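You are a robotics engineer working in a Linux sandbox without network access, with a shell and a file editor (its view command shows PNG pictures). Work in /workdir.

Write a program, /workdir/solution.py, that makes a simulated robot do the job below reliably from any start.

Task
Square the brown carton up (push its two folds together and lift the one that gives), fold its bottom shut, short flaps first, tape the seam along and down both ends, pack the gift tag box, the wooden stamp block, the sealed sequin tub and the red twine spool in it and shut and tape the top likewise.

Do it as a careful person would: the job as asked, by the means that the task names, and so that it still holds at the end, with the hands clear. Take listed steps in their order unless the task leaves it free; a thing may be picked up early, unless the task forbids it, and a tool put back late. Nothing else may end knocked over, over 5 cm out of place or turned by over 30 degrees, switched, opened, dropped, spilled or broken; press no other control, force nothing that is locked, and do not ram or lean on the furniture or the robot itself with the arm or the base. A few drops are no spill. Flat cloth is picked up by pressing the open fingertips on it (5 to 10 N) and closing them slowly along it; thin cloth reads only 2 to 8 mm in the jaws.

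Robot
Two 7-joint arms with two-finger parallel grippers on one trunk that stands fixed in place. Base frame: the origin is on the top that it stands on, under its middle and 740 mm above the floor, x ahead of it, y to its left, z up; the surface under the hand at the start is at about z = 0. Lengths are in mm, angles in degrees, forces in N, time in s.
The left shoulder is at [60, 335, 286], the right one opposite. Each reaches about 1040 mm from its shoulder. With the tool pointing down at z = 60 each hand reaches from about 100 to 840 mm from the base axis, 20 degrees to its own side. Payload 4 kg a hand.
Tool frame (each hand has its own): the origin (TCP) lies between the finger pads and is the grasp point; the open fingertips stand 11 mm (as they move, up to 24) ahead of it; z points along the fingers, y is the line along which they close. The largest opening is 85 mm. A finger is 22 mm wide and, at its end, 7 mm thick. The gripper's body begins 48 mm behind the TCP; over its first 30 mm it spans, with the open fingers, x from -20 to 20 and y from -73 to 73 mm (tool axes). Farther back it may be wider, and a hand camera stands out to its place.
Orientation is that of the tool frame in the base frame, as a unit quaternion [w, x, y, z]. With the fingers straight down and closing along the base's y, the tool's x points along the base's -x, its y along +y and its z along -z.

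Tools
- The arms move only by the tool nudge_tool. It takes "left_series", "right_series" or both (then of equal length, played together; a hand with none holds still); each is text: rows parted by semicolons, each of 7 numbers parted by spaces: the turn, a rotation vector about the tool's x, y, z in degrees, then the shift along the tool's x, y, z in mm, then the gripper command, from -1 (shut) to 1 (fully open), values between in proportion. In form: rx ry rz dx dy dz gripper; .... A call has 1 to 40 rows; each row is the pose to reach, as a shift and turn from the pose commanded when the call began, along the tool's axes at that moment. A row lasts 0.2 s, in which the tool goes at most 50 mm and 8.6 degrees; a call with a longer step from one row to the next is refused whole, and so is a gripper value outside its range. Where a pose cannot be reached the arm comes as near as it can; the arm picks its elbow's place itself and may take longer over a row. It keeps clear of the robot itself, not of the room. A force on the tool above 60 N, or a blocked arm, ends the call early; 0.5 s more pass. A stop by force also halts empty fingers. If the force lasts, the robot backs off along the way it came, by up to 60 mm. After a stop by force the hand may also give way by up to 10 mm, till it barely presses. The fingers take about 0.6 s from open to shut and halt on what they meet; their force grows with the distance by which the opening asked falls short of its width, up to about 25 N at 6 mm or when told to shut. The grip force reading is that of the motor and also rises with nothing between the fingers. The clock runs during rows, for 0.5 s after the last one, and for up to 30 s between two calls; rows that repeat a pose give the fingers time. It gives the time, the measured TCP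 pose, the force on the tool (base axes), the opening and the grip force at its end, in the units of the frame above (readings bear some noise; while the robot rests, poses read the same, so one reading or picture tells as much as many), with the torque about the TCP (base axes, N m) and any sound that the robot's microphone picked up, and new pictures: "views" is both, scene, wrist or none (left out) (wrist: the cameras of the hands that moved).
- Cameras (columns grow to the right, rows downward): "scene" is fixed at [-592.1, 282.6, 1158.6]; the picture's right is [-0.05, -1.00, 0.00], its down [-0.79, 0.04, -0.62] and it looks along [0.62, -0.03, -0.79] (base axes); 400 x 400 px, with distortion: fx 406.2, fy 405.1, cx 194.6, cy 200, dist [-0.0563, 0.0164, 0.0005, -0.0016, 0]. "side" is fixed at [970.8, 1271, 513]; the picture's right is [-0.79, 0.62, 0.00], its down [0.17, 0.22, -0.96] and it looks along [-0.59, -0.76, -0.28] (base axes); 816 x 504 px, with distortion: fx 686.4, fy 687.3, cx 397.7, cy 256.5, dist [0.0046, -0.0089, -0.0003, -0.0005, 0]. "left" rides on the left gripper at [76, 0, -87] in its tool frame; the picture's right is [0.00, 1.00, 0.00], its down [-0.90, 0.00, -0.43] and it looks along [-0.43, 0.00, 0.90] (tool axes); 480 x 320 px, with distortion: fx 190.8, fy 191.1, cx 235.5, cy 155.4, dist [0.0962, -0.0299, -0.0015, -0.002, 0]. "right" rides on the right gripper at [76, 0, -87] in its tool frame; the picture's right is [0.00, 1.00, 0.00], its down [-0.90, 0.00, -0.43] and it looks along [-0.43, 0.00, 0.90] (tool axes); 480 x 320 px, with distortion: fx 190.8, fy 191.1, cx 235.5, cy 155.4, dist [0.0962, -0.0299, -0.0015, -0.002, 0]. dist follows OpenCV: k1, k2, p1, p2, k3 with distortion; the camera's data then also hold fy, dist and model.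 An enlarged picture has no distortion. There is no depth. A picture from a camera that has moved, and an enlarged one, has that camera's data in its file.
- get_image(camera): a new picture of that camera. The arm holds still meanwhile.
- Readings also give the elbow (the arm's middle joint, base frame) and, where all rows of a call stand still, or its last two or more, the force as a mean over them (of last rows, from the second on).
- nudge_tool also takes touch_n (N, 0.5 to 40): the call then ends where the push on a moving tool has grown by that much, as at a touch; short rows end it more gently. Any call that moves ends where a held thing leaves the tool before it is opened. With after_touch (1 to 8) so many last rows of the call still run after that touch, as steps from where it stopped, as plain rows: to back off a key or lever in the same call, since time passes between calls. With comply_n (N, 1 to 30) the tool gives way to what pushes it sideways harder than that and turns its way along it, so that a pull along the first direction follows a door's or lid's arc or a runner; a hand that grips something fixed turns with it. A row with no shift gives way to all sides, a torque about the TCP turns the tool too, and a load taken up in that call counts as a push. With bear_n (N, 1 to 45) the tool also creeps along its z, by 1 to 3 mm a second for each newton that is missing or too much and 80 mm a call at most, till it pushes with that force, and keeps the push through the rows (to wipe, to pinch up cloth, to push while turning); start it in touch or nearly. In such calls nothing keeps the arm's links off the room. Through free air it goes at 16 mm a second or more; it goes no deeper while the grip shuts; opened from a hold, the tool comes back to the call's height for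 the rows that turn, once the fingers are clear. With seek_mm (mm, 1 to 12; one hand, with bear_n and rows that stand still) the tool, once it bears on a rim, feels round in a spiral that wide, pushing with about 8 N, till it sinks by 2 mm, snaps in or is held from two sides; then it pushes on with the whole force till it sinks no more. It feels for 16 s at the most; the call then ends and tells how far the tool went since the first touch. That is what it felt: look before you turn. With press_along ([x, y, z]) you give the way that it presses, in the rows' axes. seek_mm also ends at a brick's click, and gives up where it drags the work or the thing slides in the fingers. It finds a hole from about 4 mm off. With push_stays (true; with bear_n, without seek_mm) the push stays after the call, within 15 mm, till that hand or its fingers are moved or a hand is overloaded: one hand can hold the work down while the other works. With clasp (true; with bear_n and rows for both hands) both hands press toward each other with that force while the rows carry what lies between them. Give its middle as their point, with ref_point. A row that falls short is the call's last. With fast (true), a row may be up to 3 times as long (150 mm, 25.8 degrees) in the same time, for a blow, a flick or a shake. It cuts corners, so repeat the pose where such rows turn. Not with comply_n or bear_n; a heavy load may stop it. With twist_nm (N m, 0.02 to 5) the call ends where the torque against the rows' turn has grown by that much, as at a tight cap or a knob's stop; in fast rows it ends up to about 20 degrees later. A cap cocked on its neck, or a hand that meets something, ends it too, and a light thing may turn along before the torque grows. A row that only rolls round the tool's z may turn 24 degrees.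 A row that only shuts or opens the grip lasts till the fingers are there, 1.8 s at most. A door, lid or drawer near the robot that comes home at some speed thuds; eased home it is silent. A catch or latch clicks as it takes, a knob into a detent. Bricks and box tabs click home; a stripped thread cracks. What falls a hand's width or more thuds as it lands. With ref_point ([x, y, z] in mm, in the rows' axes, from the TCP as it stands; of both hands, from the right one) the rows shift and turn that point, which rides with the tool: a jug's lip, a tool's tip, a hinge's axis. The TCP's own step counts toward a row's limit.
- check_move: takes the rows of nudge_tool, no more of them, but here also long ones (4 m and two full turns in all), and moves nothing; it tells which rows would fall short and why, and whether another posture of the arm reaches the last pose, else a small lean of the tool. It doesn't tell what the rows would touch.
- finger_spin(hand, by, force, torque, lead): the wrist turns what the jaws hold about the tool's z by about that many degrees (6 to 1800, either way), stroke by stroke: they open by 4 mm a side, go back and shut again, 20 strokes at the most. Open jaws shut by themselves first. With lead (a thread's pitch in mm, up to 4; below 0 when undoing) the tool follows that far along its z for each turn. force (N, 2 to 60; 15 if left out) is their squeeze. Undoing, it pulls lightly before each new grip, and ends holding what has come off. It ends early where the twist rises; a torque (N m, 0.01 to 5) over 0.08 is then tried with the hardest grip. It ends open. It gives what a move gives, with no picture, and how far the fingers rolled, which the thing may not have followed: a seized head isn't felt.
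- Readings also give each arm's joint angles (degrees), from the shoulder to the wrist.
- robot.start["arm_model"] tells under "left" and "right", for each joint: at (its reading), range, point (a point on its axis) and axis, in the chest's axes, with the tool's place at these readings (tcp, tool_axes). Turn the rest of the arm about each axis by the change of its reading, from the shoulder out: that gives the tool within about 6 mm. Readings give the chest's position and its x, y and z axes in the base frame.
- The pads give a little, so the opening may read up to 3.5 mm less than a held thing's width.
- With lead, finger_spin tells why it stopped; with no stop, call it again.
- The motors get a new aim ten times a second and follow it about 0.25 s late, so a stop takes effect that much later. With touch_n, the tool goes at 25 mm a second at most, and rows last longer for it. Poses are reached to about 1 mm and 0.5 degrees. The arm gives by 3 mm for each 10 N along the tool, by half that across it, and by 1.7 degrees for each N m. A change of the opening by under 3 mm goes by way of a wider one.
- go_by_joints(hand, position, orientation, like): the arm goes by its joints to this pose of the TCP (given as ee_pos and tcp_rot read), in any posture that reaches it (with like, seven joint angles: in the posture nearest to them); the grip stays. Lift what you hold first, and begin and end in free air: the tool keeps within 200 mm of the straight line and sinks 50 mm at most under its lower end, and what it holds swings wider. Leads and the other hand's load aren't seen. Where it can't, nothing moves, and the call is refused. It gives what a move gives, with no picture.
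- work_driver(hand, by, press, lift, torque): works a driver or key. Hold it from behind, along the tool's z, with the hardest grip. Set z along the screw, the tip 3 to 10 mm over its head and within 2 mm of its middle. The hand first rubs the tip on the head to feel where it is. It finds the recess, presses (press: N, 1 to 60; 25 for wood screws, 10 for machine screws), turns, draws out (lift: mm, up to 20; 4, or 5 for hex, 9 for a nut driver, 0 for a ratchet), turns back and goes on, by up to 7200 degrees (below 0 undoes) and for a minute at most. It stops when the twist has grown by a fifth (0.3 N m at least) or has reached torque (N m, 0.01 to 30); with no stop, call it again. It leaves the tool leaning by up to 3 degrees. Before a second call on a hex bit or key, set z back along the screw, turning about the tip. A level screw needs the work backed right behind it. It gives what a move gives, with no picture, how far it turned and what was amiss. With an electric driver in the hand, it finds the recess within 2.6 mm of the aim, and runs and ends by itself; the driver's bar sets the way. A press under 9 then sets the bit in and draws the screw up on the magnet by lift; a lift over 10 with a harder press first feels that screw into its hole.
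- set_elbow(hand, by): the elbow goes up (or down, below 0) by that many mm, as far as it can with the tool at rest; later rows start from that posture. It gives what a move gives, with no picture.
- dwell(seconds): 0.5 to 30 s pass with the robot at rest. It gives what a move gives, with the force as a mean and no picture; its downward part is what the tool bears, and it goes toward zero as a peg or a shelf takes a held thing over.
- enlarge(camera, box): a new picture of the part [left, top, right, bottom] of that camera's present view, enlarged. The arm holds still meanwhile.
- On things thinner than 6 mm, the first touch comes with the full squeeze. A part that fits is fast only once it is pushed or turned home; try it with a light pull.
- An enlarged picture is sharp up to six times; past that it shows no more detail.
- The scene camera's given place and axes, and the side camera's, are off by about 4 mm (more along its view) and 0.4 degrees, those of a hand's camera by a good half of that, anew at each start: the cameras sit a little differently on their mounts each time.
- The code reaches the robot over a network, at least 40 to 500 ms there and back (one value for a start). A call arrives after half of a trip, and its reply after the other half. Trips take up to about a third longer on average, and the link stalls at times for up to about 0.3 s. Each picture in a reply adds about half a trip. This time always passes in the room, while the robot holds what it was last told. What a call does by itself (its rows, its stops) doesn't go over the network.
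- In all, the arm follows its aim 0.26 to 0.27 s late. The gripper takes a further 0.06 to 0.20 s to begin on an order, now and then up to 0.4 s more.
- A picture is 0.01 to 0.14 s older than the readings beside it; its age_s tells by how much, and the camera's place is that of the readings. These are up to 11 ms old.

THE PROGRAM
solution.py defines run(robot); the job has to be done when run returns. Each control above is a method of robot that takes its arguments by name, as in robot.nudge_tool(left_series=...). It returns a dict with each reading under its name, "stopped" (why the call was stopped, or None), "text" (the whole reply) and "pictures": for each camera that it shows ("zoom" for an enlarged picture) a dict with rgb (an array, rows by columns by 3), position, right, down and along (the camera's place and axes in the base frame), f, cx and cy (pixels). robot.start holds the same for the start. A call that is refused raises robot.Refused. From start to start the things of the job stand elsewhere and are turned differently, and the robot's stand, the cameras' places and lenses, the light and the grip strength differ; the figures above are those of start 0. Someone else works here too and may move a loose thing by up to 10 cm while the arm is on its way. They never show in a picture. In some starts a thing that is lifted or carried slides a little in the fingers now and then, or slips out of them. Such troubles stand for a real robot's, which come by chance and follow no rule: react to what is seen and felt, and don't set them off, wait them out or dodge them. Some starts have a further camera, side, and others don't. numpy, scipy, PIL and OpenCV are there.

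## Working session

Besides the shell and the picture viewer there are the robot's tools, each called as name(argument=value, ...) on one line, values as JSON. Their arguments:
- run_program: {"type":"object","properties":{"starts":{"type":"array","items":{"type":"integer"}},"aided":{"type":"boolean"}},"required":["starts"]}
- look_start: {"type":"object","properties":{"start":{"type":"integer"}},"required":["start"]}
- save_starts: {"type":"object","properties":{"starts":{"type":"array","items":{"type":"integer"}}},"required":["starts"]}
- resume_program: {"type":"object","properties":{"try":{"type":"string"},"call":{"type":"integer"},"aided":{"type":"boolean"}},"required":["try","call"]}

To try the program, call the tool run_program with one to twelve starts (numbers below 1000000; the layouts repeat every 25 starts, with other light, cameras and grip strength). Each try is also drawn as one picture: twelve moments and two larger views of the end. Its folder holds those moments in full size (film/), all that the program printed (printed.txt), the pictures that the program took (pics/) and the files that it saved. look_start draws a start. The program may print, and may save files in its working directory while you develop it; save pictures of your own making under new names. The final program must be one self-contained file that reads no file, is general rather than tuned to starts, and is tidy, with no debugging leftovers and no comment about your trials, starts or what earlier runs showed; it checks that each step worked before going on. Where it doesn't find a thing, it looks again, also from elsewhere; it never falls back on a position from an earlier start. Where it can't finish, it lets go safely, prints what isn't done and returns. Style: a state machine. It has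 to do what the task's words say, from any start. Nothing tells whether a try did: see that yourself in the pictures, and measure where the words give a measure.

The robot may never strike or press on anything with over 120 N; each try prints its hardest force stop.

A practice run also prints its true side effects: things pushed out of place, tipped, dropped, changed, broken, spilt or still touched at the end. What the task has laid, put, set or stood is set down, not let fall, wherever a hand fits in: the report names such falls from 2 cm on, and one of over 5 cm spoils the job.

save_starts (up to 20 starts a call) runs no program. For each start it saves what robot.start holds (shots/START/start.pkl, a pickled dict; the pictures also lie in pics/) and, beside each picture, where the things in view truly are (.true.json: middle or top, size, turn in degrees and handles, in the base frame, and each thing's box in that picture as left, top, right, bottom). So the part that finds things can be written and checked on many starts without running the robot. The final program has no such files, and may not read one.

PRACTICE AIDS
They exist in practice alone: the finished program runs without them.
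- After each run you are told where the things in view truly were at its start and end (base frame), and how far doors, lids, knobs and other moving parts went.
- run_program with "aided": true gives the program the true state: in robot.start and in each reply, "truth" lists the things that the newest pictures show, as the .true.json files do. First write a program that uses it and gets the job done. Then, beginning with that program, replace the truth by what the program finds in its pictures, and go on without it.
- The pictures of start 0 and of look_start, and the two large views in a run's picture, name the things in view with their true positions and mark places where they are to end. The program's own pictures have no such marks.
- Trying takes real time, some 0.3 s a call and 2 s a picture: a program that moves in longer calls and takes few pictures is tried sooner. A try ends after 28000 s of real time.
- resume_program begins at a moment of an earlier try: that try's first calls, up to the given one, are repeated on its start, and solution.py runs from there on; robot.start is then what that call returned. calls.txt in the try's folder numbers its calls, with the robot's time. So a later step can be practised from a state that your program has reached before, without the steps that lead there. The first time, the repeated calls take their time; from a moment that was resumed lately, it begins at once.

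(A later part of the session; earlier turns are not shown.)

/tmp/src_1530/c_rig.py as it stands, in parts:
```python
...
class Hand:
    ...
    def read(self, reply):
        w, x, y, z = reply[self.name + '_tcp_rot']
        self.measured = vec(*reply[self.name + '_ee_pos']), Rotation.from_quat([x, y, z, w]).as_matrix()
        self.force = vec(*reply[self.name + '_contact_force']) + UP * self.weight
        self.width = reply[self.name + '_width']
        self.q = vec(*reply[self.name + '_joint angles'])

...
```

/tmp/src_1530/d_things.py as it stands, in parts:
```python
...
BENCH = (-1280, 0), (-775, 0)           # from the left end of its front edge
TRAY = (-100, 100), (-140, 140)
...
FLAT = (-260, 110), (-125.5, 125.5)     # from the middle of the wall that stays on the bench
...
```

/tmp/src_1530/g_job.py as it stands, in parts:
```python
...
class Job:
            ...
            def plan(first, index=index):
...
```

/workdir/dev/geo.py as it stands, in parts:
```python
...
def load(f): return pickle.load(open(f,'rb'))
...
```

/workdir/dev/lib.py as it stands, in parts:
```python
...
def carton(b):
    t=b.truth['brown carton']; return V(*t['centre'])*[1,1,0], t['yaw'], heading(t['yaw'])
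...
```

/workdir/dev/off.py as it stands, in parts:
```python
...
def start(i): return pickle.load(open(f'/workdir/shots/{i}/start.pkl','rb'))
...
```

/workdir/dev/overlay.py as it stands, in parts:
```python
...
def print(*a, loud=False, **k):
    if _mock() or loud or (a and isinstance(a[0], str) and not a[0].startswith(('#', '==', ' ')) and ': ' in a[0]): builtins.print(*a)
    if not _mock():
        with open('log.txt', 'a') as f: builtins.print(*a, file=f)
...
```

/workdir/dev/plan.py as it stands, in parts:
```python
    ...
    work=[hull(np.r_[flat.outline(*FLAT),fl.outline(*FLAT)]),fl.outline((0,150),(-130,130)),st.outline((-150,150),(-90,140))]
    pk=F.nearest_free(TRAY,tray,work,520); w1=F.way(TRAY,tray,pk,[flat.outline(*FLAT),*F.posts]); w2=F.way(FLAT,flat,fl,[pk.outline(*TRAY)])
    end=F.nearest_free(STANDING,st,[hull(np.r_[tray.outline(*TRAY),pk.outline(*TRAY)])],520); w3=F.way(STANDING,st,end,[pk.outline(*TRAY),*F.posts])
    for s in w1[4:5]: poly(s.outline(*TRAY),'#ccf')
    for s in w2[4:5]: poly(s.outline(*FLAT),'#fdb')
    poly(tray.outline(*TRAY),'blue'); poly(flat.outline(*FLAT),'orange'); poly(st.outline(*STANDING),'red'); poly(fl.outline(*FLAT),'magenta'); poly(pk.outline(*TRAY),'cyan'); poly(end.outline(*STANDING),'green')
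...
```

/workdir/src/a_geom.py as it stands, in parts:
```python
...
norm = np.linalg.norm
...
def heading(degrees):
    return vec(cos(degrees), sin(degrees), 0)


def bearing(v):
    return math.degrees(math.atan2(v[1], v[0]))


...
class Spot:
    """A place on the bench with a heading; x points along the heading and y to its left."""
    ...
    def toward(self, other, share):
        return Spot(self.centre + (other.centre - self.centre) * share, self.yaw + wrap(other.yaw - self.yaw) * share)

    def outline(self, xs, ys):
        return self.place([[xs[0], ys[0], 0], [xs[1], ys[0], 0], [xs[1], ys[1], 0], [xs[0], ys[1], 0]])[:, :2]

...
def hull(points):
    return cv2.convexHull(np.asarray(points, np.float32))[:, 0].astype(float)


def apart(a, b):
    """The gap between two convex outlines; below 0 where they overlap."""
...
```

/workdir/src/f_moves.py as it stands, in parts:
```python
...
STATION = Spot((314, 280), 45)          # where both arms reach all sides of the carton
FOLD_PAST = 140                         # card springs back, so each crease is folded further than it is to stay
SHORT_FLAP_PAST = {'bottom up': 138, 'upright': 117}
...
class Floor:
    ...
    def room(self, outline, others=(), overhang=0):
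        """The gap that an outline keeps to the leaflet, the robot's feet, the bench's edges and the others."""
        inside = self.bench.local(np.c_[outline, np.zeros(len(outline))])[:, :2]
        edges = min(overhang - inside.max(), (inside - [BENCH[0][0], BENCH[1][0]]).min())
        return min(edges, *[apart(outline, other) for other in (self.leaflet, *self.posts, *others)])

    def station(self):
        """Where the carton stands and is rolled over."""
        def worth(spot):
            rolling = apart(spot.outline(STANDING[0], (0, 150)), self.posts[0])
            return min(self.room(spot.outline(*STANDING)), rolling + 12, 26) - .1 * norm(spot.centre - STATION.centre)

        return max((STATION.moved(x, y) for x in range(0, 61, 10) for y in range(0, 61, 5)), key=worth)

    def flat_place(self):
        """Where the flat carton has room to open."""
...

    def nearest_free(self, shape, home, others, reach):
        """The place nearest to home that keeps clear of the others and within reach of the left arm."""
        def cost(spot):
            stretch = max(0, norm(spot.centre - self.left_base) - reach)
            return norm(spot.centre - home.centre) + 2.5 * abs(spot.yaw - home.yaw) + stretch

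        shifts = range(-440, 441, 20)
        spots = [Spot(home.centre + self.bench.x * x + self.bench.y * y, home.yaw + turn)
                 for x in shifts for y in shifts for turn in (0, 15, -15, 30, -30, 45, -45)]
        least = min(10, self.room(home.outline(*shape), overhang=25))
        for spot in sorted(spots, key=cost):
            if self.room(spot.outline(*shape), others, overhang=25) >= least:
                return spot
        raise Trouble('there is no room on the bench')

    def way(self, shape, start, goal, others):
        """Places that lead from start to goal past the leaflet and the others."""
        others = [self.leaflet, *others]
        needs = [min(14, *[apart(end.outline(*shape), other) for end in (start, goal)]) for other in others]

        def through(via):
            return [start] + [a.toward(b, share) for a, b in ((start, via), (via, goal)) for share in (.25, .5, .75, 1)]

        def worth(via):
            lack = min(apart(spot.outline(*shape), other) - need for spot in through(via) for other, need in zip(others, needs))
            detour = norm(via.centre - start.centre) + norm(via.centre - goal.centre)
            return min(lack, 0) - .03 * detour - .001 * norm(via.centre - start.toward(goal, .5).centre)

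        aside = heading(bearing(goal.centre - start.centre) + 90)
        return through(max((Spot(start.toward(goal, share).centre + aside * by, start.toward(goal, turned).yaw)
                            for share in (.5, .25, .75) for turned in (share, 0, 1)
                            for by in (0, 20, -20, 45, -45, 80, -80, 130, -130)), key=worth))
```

```bash
cd /workdir && python3 - <<'E'
s=open('src/f_moves.py').read()
old=s[s.index("        least = min(10, self.room(home.outline"):s.index("    def way(")]
new='''        enough, best = min(10, self.room(home.outline(*shape), overhang=25)), (-math.inf, None)
        for spot in sorted(spots, key=cost):
            room = self.room(spot.outline(*shape), others, overhang=25)
            if room >= enough:
                return spot
            if room > best[0] + 2:
                best = room, spot
        return best[1]

'''
s=s.replace(old,new)
s=s.replace('''        edges = min(overhang - inside.max(), (inside - [BENCH[0][0], BENCH[1][0]]).min())
''','''        edges = min(overhang - inside.max(), (inside - [BENCH[0][0], BENCH[1][0]]).min())
        if edges < -20:
            return edges
''')
open('src/f_moves.py','w').write(s)
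E
python3 dev/plan.py
```

```text
0 st [420.  24.] 85 flat [420.  24.] 45.0 16 park 180 0 ways 44 14 46 end 122 cpu 1.3
1 st [420.  19.] 26 flat [585. -16.] 45.0 14 park 303 0 ways 14 10 26 end 120 cpu 1.8
2 st [420.  24.] 28 flat [420. -12.] 49.0 14 park 80 15 ways 119 14 28 end 80 cpu 1.1
3 st [420.  24.] 41 flat [420.   4.] 45.0 14 park 200 30 ways 25 14 41 end 200 cpu 1.7
4 st [460. -21.] 27 flat [615. -56.] 45.0 15 park 281 0 ways 25 15 27 end 160 cpu 1.6
5 st [450. -11.] 26 flat [615. -48.] 45.0 17 park 301 15 ways 10 17 14 end 146 cpu 1.7
6 st [420.  24.] 43 flat [420.  24.] 45.0 43 park 323 -45 ways -2 25 21 end 323 cpu 2.9
7 st [420.  24.] 41 flat [420.   4.] 45.0 14 park 382 15 ways 10 14 29 end 152 cpu 2.0
8 st [440.   4.] 25 flat [600. -32.] 45.0 15 park 341 0 ways 21 15 21 end 120 cpu 1.9
9 st [420.  24.] 41 flat [420.   4.] 45.0 14 park 108 0 ways 117 14 41 end 60 cpu 1.0
10 st [440.   4.] 26 flat [600. -32.] 45.0 16 park 385 0 ways 21 16 26 end 82 cpu 1.5
11 st [420.  24.] 59 flat [420.  20.] 45.0 16 park 100 0 ways 78 0 59 end 45 cpu 1.0
12 st [420.  24.] 41 flat [420.   4.] 45.0 14 park 140 30 ways 88 14 41 end 140 cpu 1.3
13 st [420.  24.] 41 flat [420.   4.] 45.0 14 park 60 0 ways 106 14 41 end 20 cpu 1.0
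14 st [420.  24.] 33 flat [420.  -4.] 45.0 15 park 60 0 ways 94 15 33 end 20 cpu 1.0
15 st [420.  24.] 41 flat [420.   4.] 45.0 14 park 140 0 ways 18 14 41 end 100 cpu 1.3
16 st [450. -11.] 25 flat [615. -48.] 45.0 16 park 281 15 ways 15 7 25 end 160 cpu 2.1
17 st [420.  24.] 41 flat [420.   4.] 45.0 14 park 89 -15 ways 132 14 41 end 60 cpu 1.2
18 st [420.  24.] 78 flat [420.  24.] 45.0 27 park 60 -15 ways 178 27 78 end 20 cpu 1.0
19 st [420.  24.] 41 flat [420.   4.] 45.0 14 park 180 45 ways 9 14 35 end 220 cpu 2.0
20 st [420.  24.] 41 flat [420.   4.] 45.0 14 park 172 45 ways 95 14 21 end 82 cpu 1.5
21 st [420.  24.] 41 flat [420.   4.] 45.0 14 park 108 -15 ways 121 14 41 end 60 cpu 1.1
22 st [460. -31.] 28 flat [615. -64.] 45.0 15 park 341 0 ways 32 15 28 end 140 cpu 1.7
23 st [420.  24.] 43 flat [420.  24.] 45.0 43 park 369 15 ways 11 9 18 end 279 cpu 2.8
24 st [420.  24.] 55 flat [420.  16.] 45.0 16 park 89 -15 ways 172 16 15 end 57 cpu 1.4
```

View /workdir/dev/m.png

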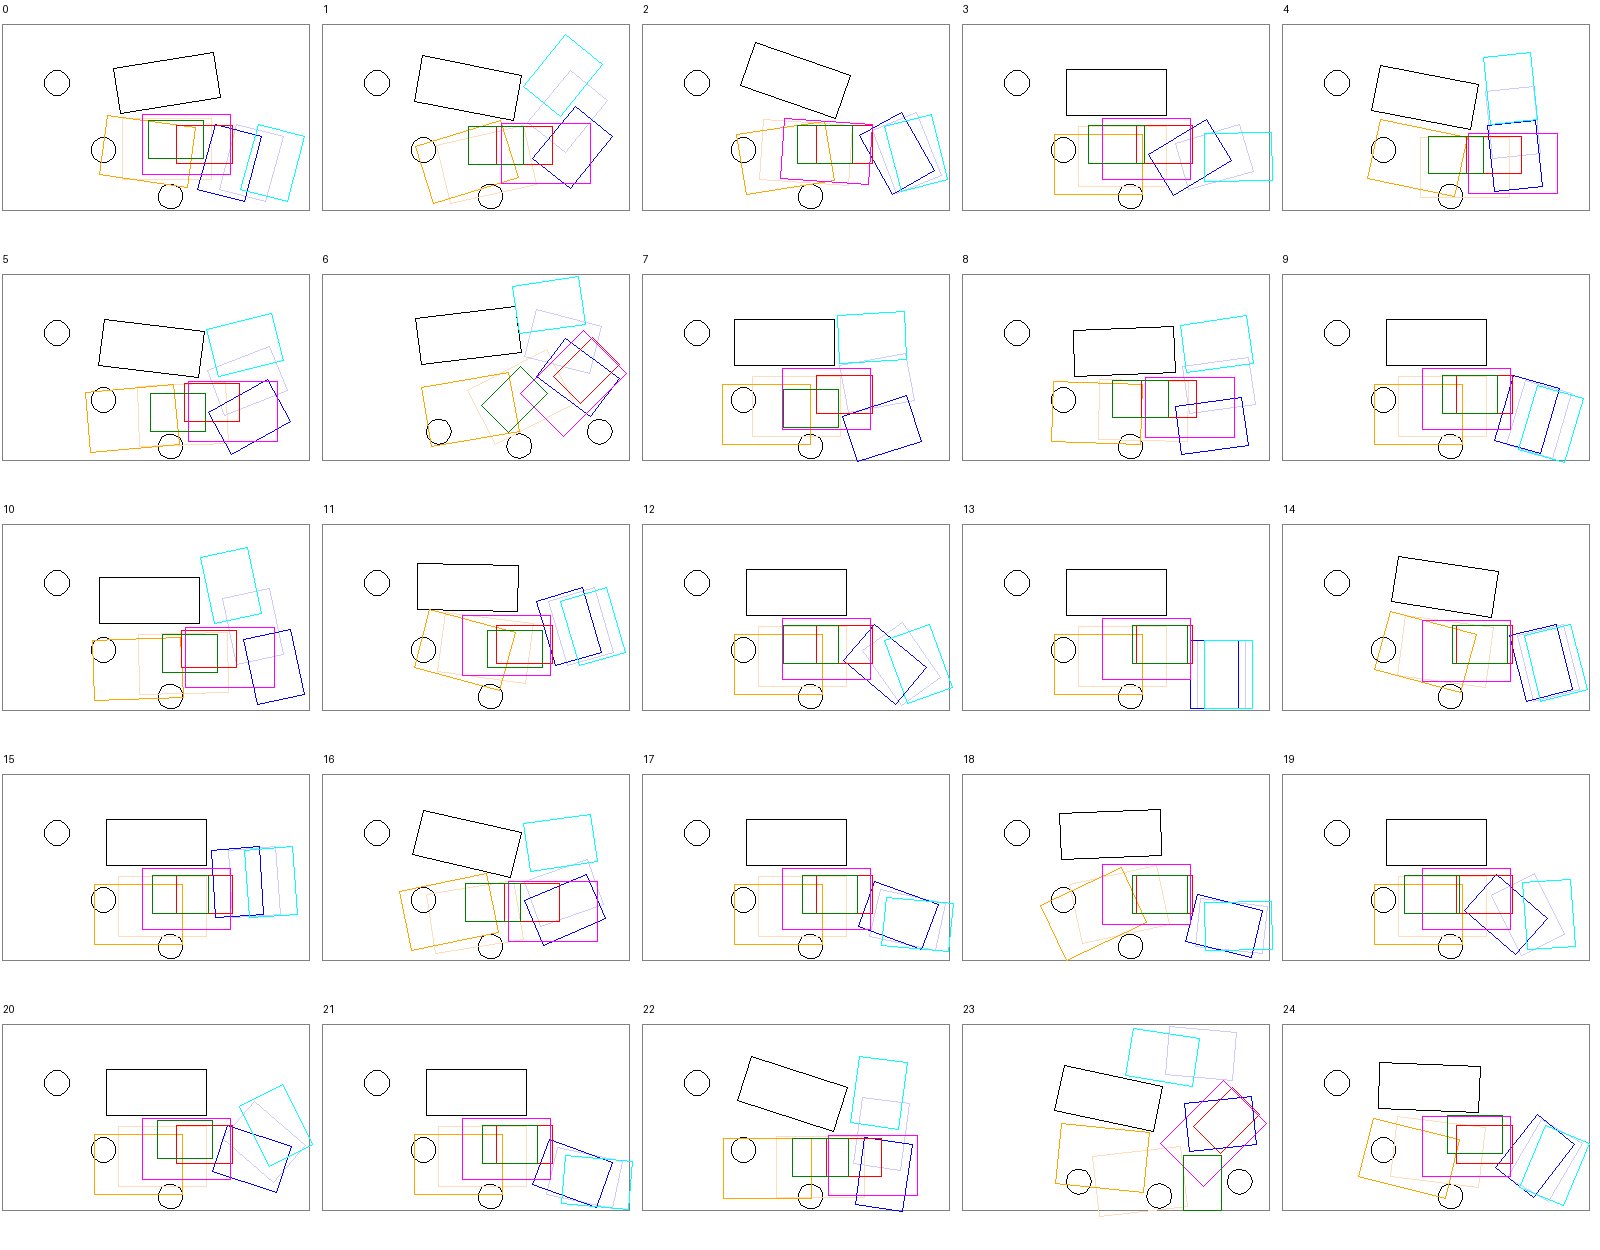

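```bash
cd /workdir && python3 - <<'E'
s=open('src/f_moves.py').read()
old=s[s.index("    def way("):]
new='''    def way(self, shape, start, goal, others):
        """Places that lead smoothly from start to goal, past the leaflet and the others."""
        others = [self.leaflet, *others]
        needs = [min(14, *[apart(end.outline(*shape), other) for end in (start, goal)]) for other in others]
        aside, count = heading(bearing(goal.centre - start.centre) + 90), int(norm(goal.centre - start.centre) / 50) + 2
        costs, ways, last = np.zeros(1), [[start]], start.outline(*shape)[None]
        for share in np.arange(1, count + 1) / count:
            straight = start.toward(goal, share)
            spots = [goal] if share == 1 else [Spot(straight.centre + aside * by, straight.yaw + turn)
                                               for by in range(-150, 151, 10) for turn in range(-30, 31, 10)]
            outlines = np.array([spot.outline(*shape) for spot in spots])
            lack = [sum(max(0, need - apart(outline, other)) for other, need in zip(others, needs))
                    for outline in outlines]
            totals = costs + ((outlines[:, None] - last) ** 2).sum((2, 3)) / 2000
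            ways = [ways[before] + [spot] for before, spot in zip(totals.argmin(1), spots)]
            costs, last = totals.min(1) + lack, outlines
        return ways[0]

    def parking(self, tray, flat, flat_place, station):
        """Where the tray is out of the way of all that is done with the carton."""
        core = (FLAT[0][0] + 15, FLAT[0][1]), (FLAT[1][0] + 15, FLAT[1][1] - 15)
        work = [hull(np.r_[flat.outline(*core), flat_place.outline(*core)]), flat_place.outline(*FLAT),
                flat_place.outline((0, 150), (-130, 130)), station.outline((-150, 150), (-90, 140))]
        return self.nearest_free(TRAY, tray, work)
'''
s=s.replace(old,new)
s=s.replace("def nearest_free(self, shape, home, others, reach):","def nearest_free(self, shape, home, others):").replace("self.left_base) - reach)","self.left_base) - EASY_REACH)")
s=s.replace("FOLD_PAST = 140 ","EASY_REACH = 520\nFOLD_PAST = 140 ")
open('src/f_moves.py','w').write(s)
s=open('dev/plan.py').read()
s=s.replace("pk=F.nearest_free(TRAY,tray,work,520)","pk=F.parking(tray,flat,fl,st)").replace("])],520)","])])").replace("for s in w1[4:5]","for s in w1[1:-1:2]").replace("for s in w2[4:5]","for s in w2[1:-1:2]")
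open('dev/plan.py','w').write(s)
E
python3 dev/plan.py; python3 - <<'E'
import glob,json
for i in range(25):
    out=[]
    for f in sorted(glob.glob(f'/workdir/shots/{i}/pics/*.true.json')):
        for t in json.load(open(f))['things']:
            if 'gun' in t['name'] or 'disp' in t['name']: out.append((f.split('_')[-1][:-10],t.get('handles'),t['yaw']))
    print(i,out)
E
```

```text
0 st [420.  24.] 85 flat [420.  24.] 45.0 16 park 180 0 ways 44 14 46 end 122 cpu 1.7
1 st [420.  19.] 26 flat [585. -16.] 45.0 14 park 303 0 ways 14 10 26 end 120 cpu 2.4
2 st [420.  24.] 28 flat [420. -12.] 49.0 14 park 80 15 ways 119 14 28 end 80 cpu 1.2
3 st [420.  24.] 41 flat [420.   4.] 45.0 14 park 200 30 ways 25 14 41 end 200 cpu 3.0
4 st [460. -21.] 27 flat [615. -56.] 45.0 15 park 260 0 ways 38 14 27 end 160 cpu 2.5
5 st [450. -11.] 26 flat [615. -48.] 45.0 17 park 301 15 ways 10 17 14 end 146 cpu 2.5
6 st [420.  24.] 43 flat [420.  24.] 45.0 43 park 323 -45 ways -2 25 21 end 323 cpu 4.2
7 st [420.  24.] 41 flat [420.   4.] 45.0 14 park 382 15 ways 10 14 29 end 152 cpu 2.1
8 st [440.   4.] 25 flat [600. -32.] 45.0 15 park 341 0 ways 17 15 21 end 120 cpu 2.0
9 st [420.  24.] 41 flat [420.   4.] 45.0 14 park 108 0 ways 117 14 41 end 60 cpu 0.9
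10 st [440.   4.] 26 flat [600. -32.] 45.0 16 park 385 0 ways 21 16 26 end 82 cpu 1.8
11 st [420.  24.] 59 flat [420.  20.] 45.0 16 park 100 0 ways 78 0 59 end 45 cpu 1.0
12 st [420.  24.] 41 flat [420.   4.] 45.0 14 park 140 30 ways 88 14 41 end 140 cpu 1.3
13 st [420.  24.] 41 flat [420.   4.] 45.0 14 park 60 0 ways 106 14 41 end 20 cpu 0.8
14 st [420.  24.] 33 flat [420.  -4.] 45.0 15 park 60 0 ways 94 15 33 end 20 cpu 1.1
15 st [420.  24.] 41 flat [420.   4.] 45.0 14 park 140 0 ways 18 14 41 end 100 cpu 1.2
16 st [450. -11.] 25 flat [615. -48.] 45.0 16 park 280 0 ways 16 7 25 end 160 cpu 2.5
17 st [420.  24.] 41 flat [420.   4.] 45.0 14 park 89 -15 ways 132 14 41 end 60 cpu 1.5
18 st [420.  24.] 78 flat [420.  24.] 45.0 27 park 60 -15 ways 178 27 78 end 20 cpu 1.3
19 st [420.  24.] 41 flat [420.   4.] 45.0 14 park 180 45 ways 9 14 35 end 220 cpu 2.9
20 st [420.  24.] 41 flat [420.   4.] 45.0 14 park 172 45 ways 95 14 21 end 82 cpu 1.5
21 st [420.  24.] 41 flat [420.   4.] 45.0 14 park 108 -15 ways 121 14 41 end 60 cpu 1.3
22 st [460. -31.] 28 flat [615. -64.] 45.0 15 park 341 0 ways 32 15 28 end 140 cpu 1.7
23 st [420.  24.] 43 flat [420.  24.] 45.0 43 park 333 15 ways 15 9 12 end 340 cpu 3.8
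24 st [420.  24.] 55 flat [420.  16.] 45.0 16 park 89 -15 ways 172 16 15 end 57 cpu 1.1
0 []
1 []
2 []
3 []
4 []
5 []
6 []
7 []
8 []
9 []
10 []
11 []
12 []
13 []
14 []
15 []
16 []
17 []
18 []
19 []
20 []
21 []
22 []
23 []
24 []
```

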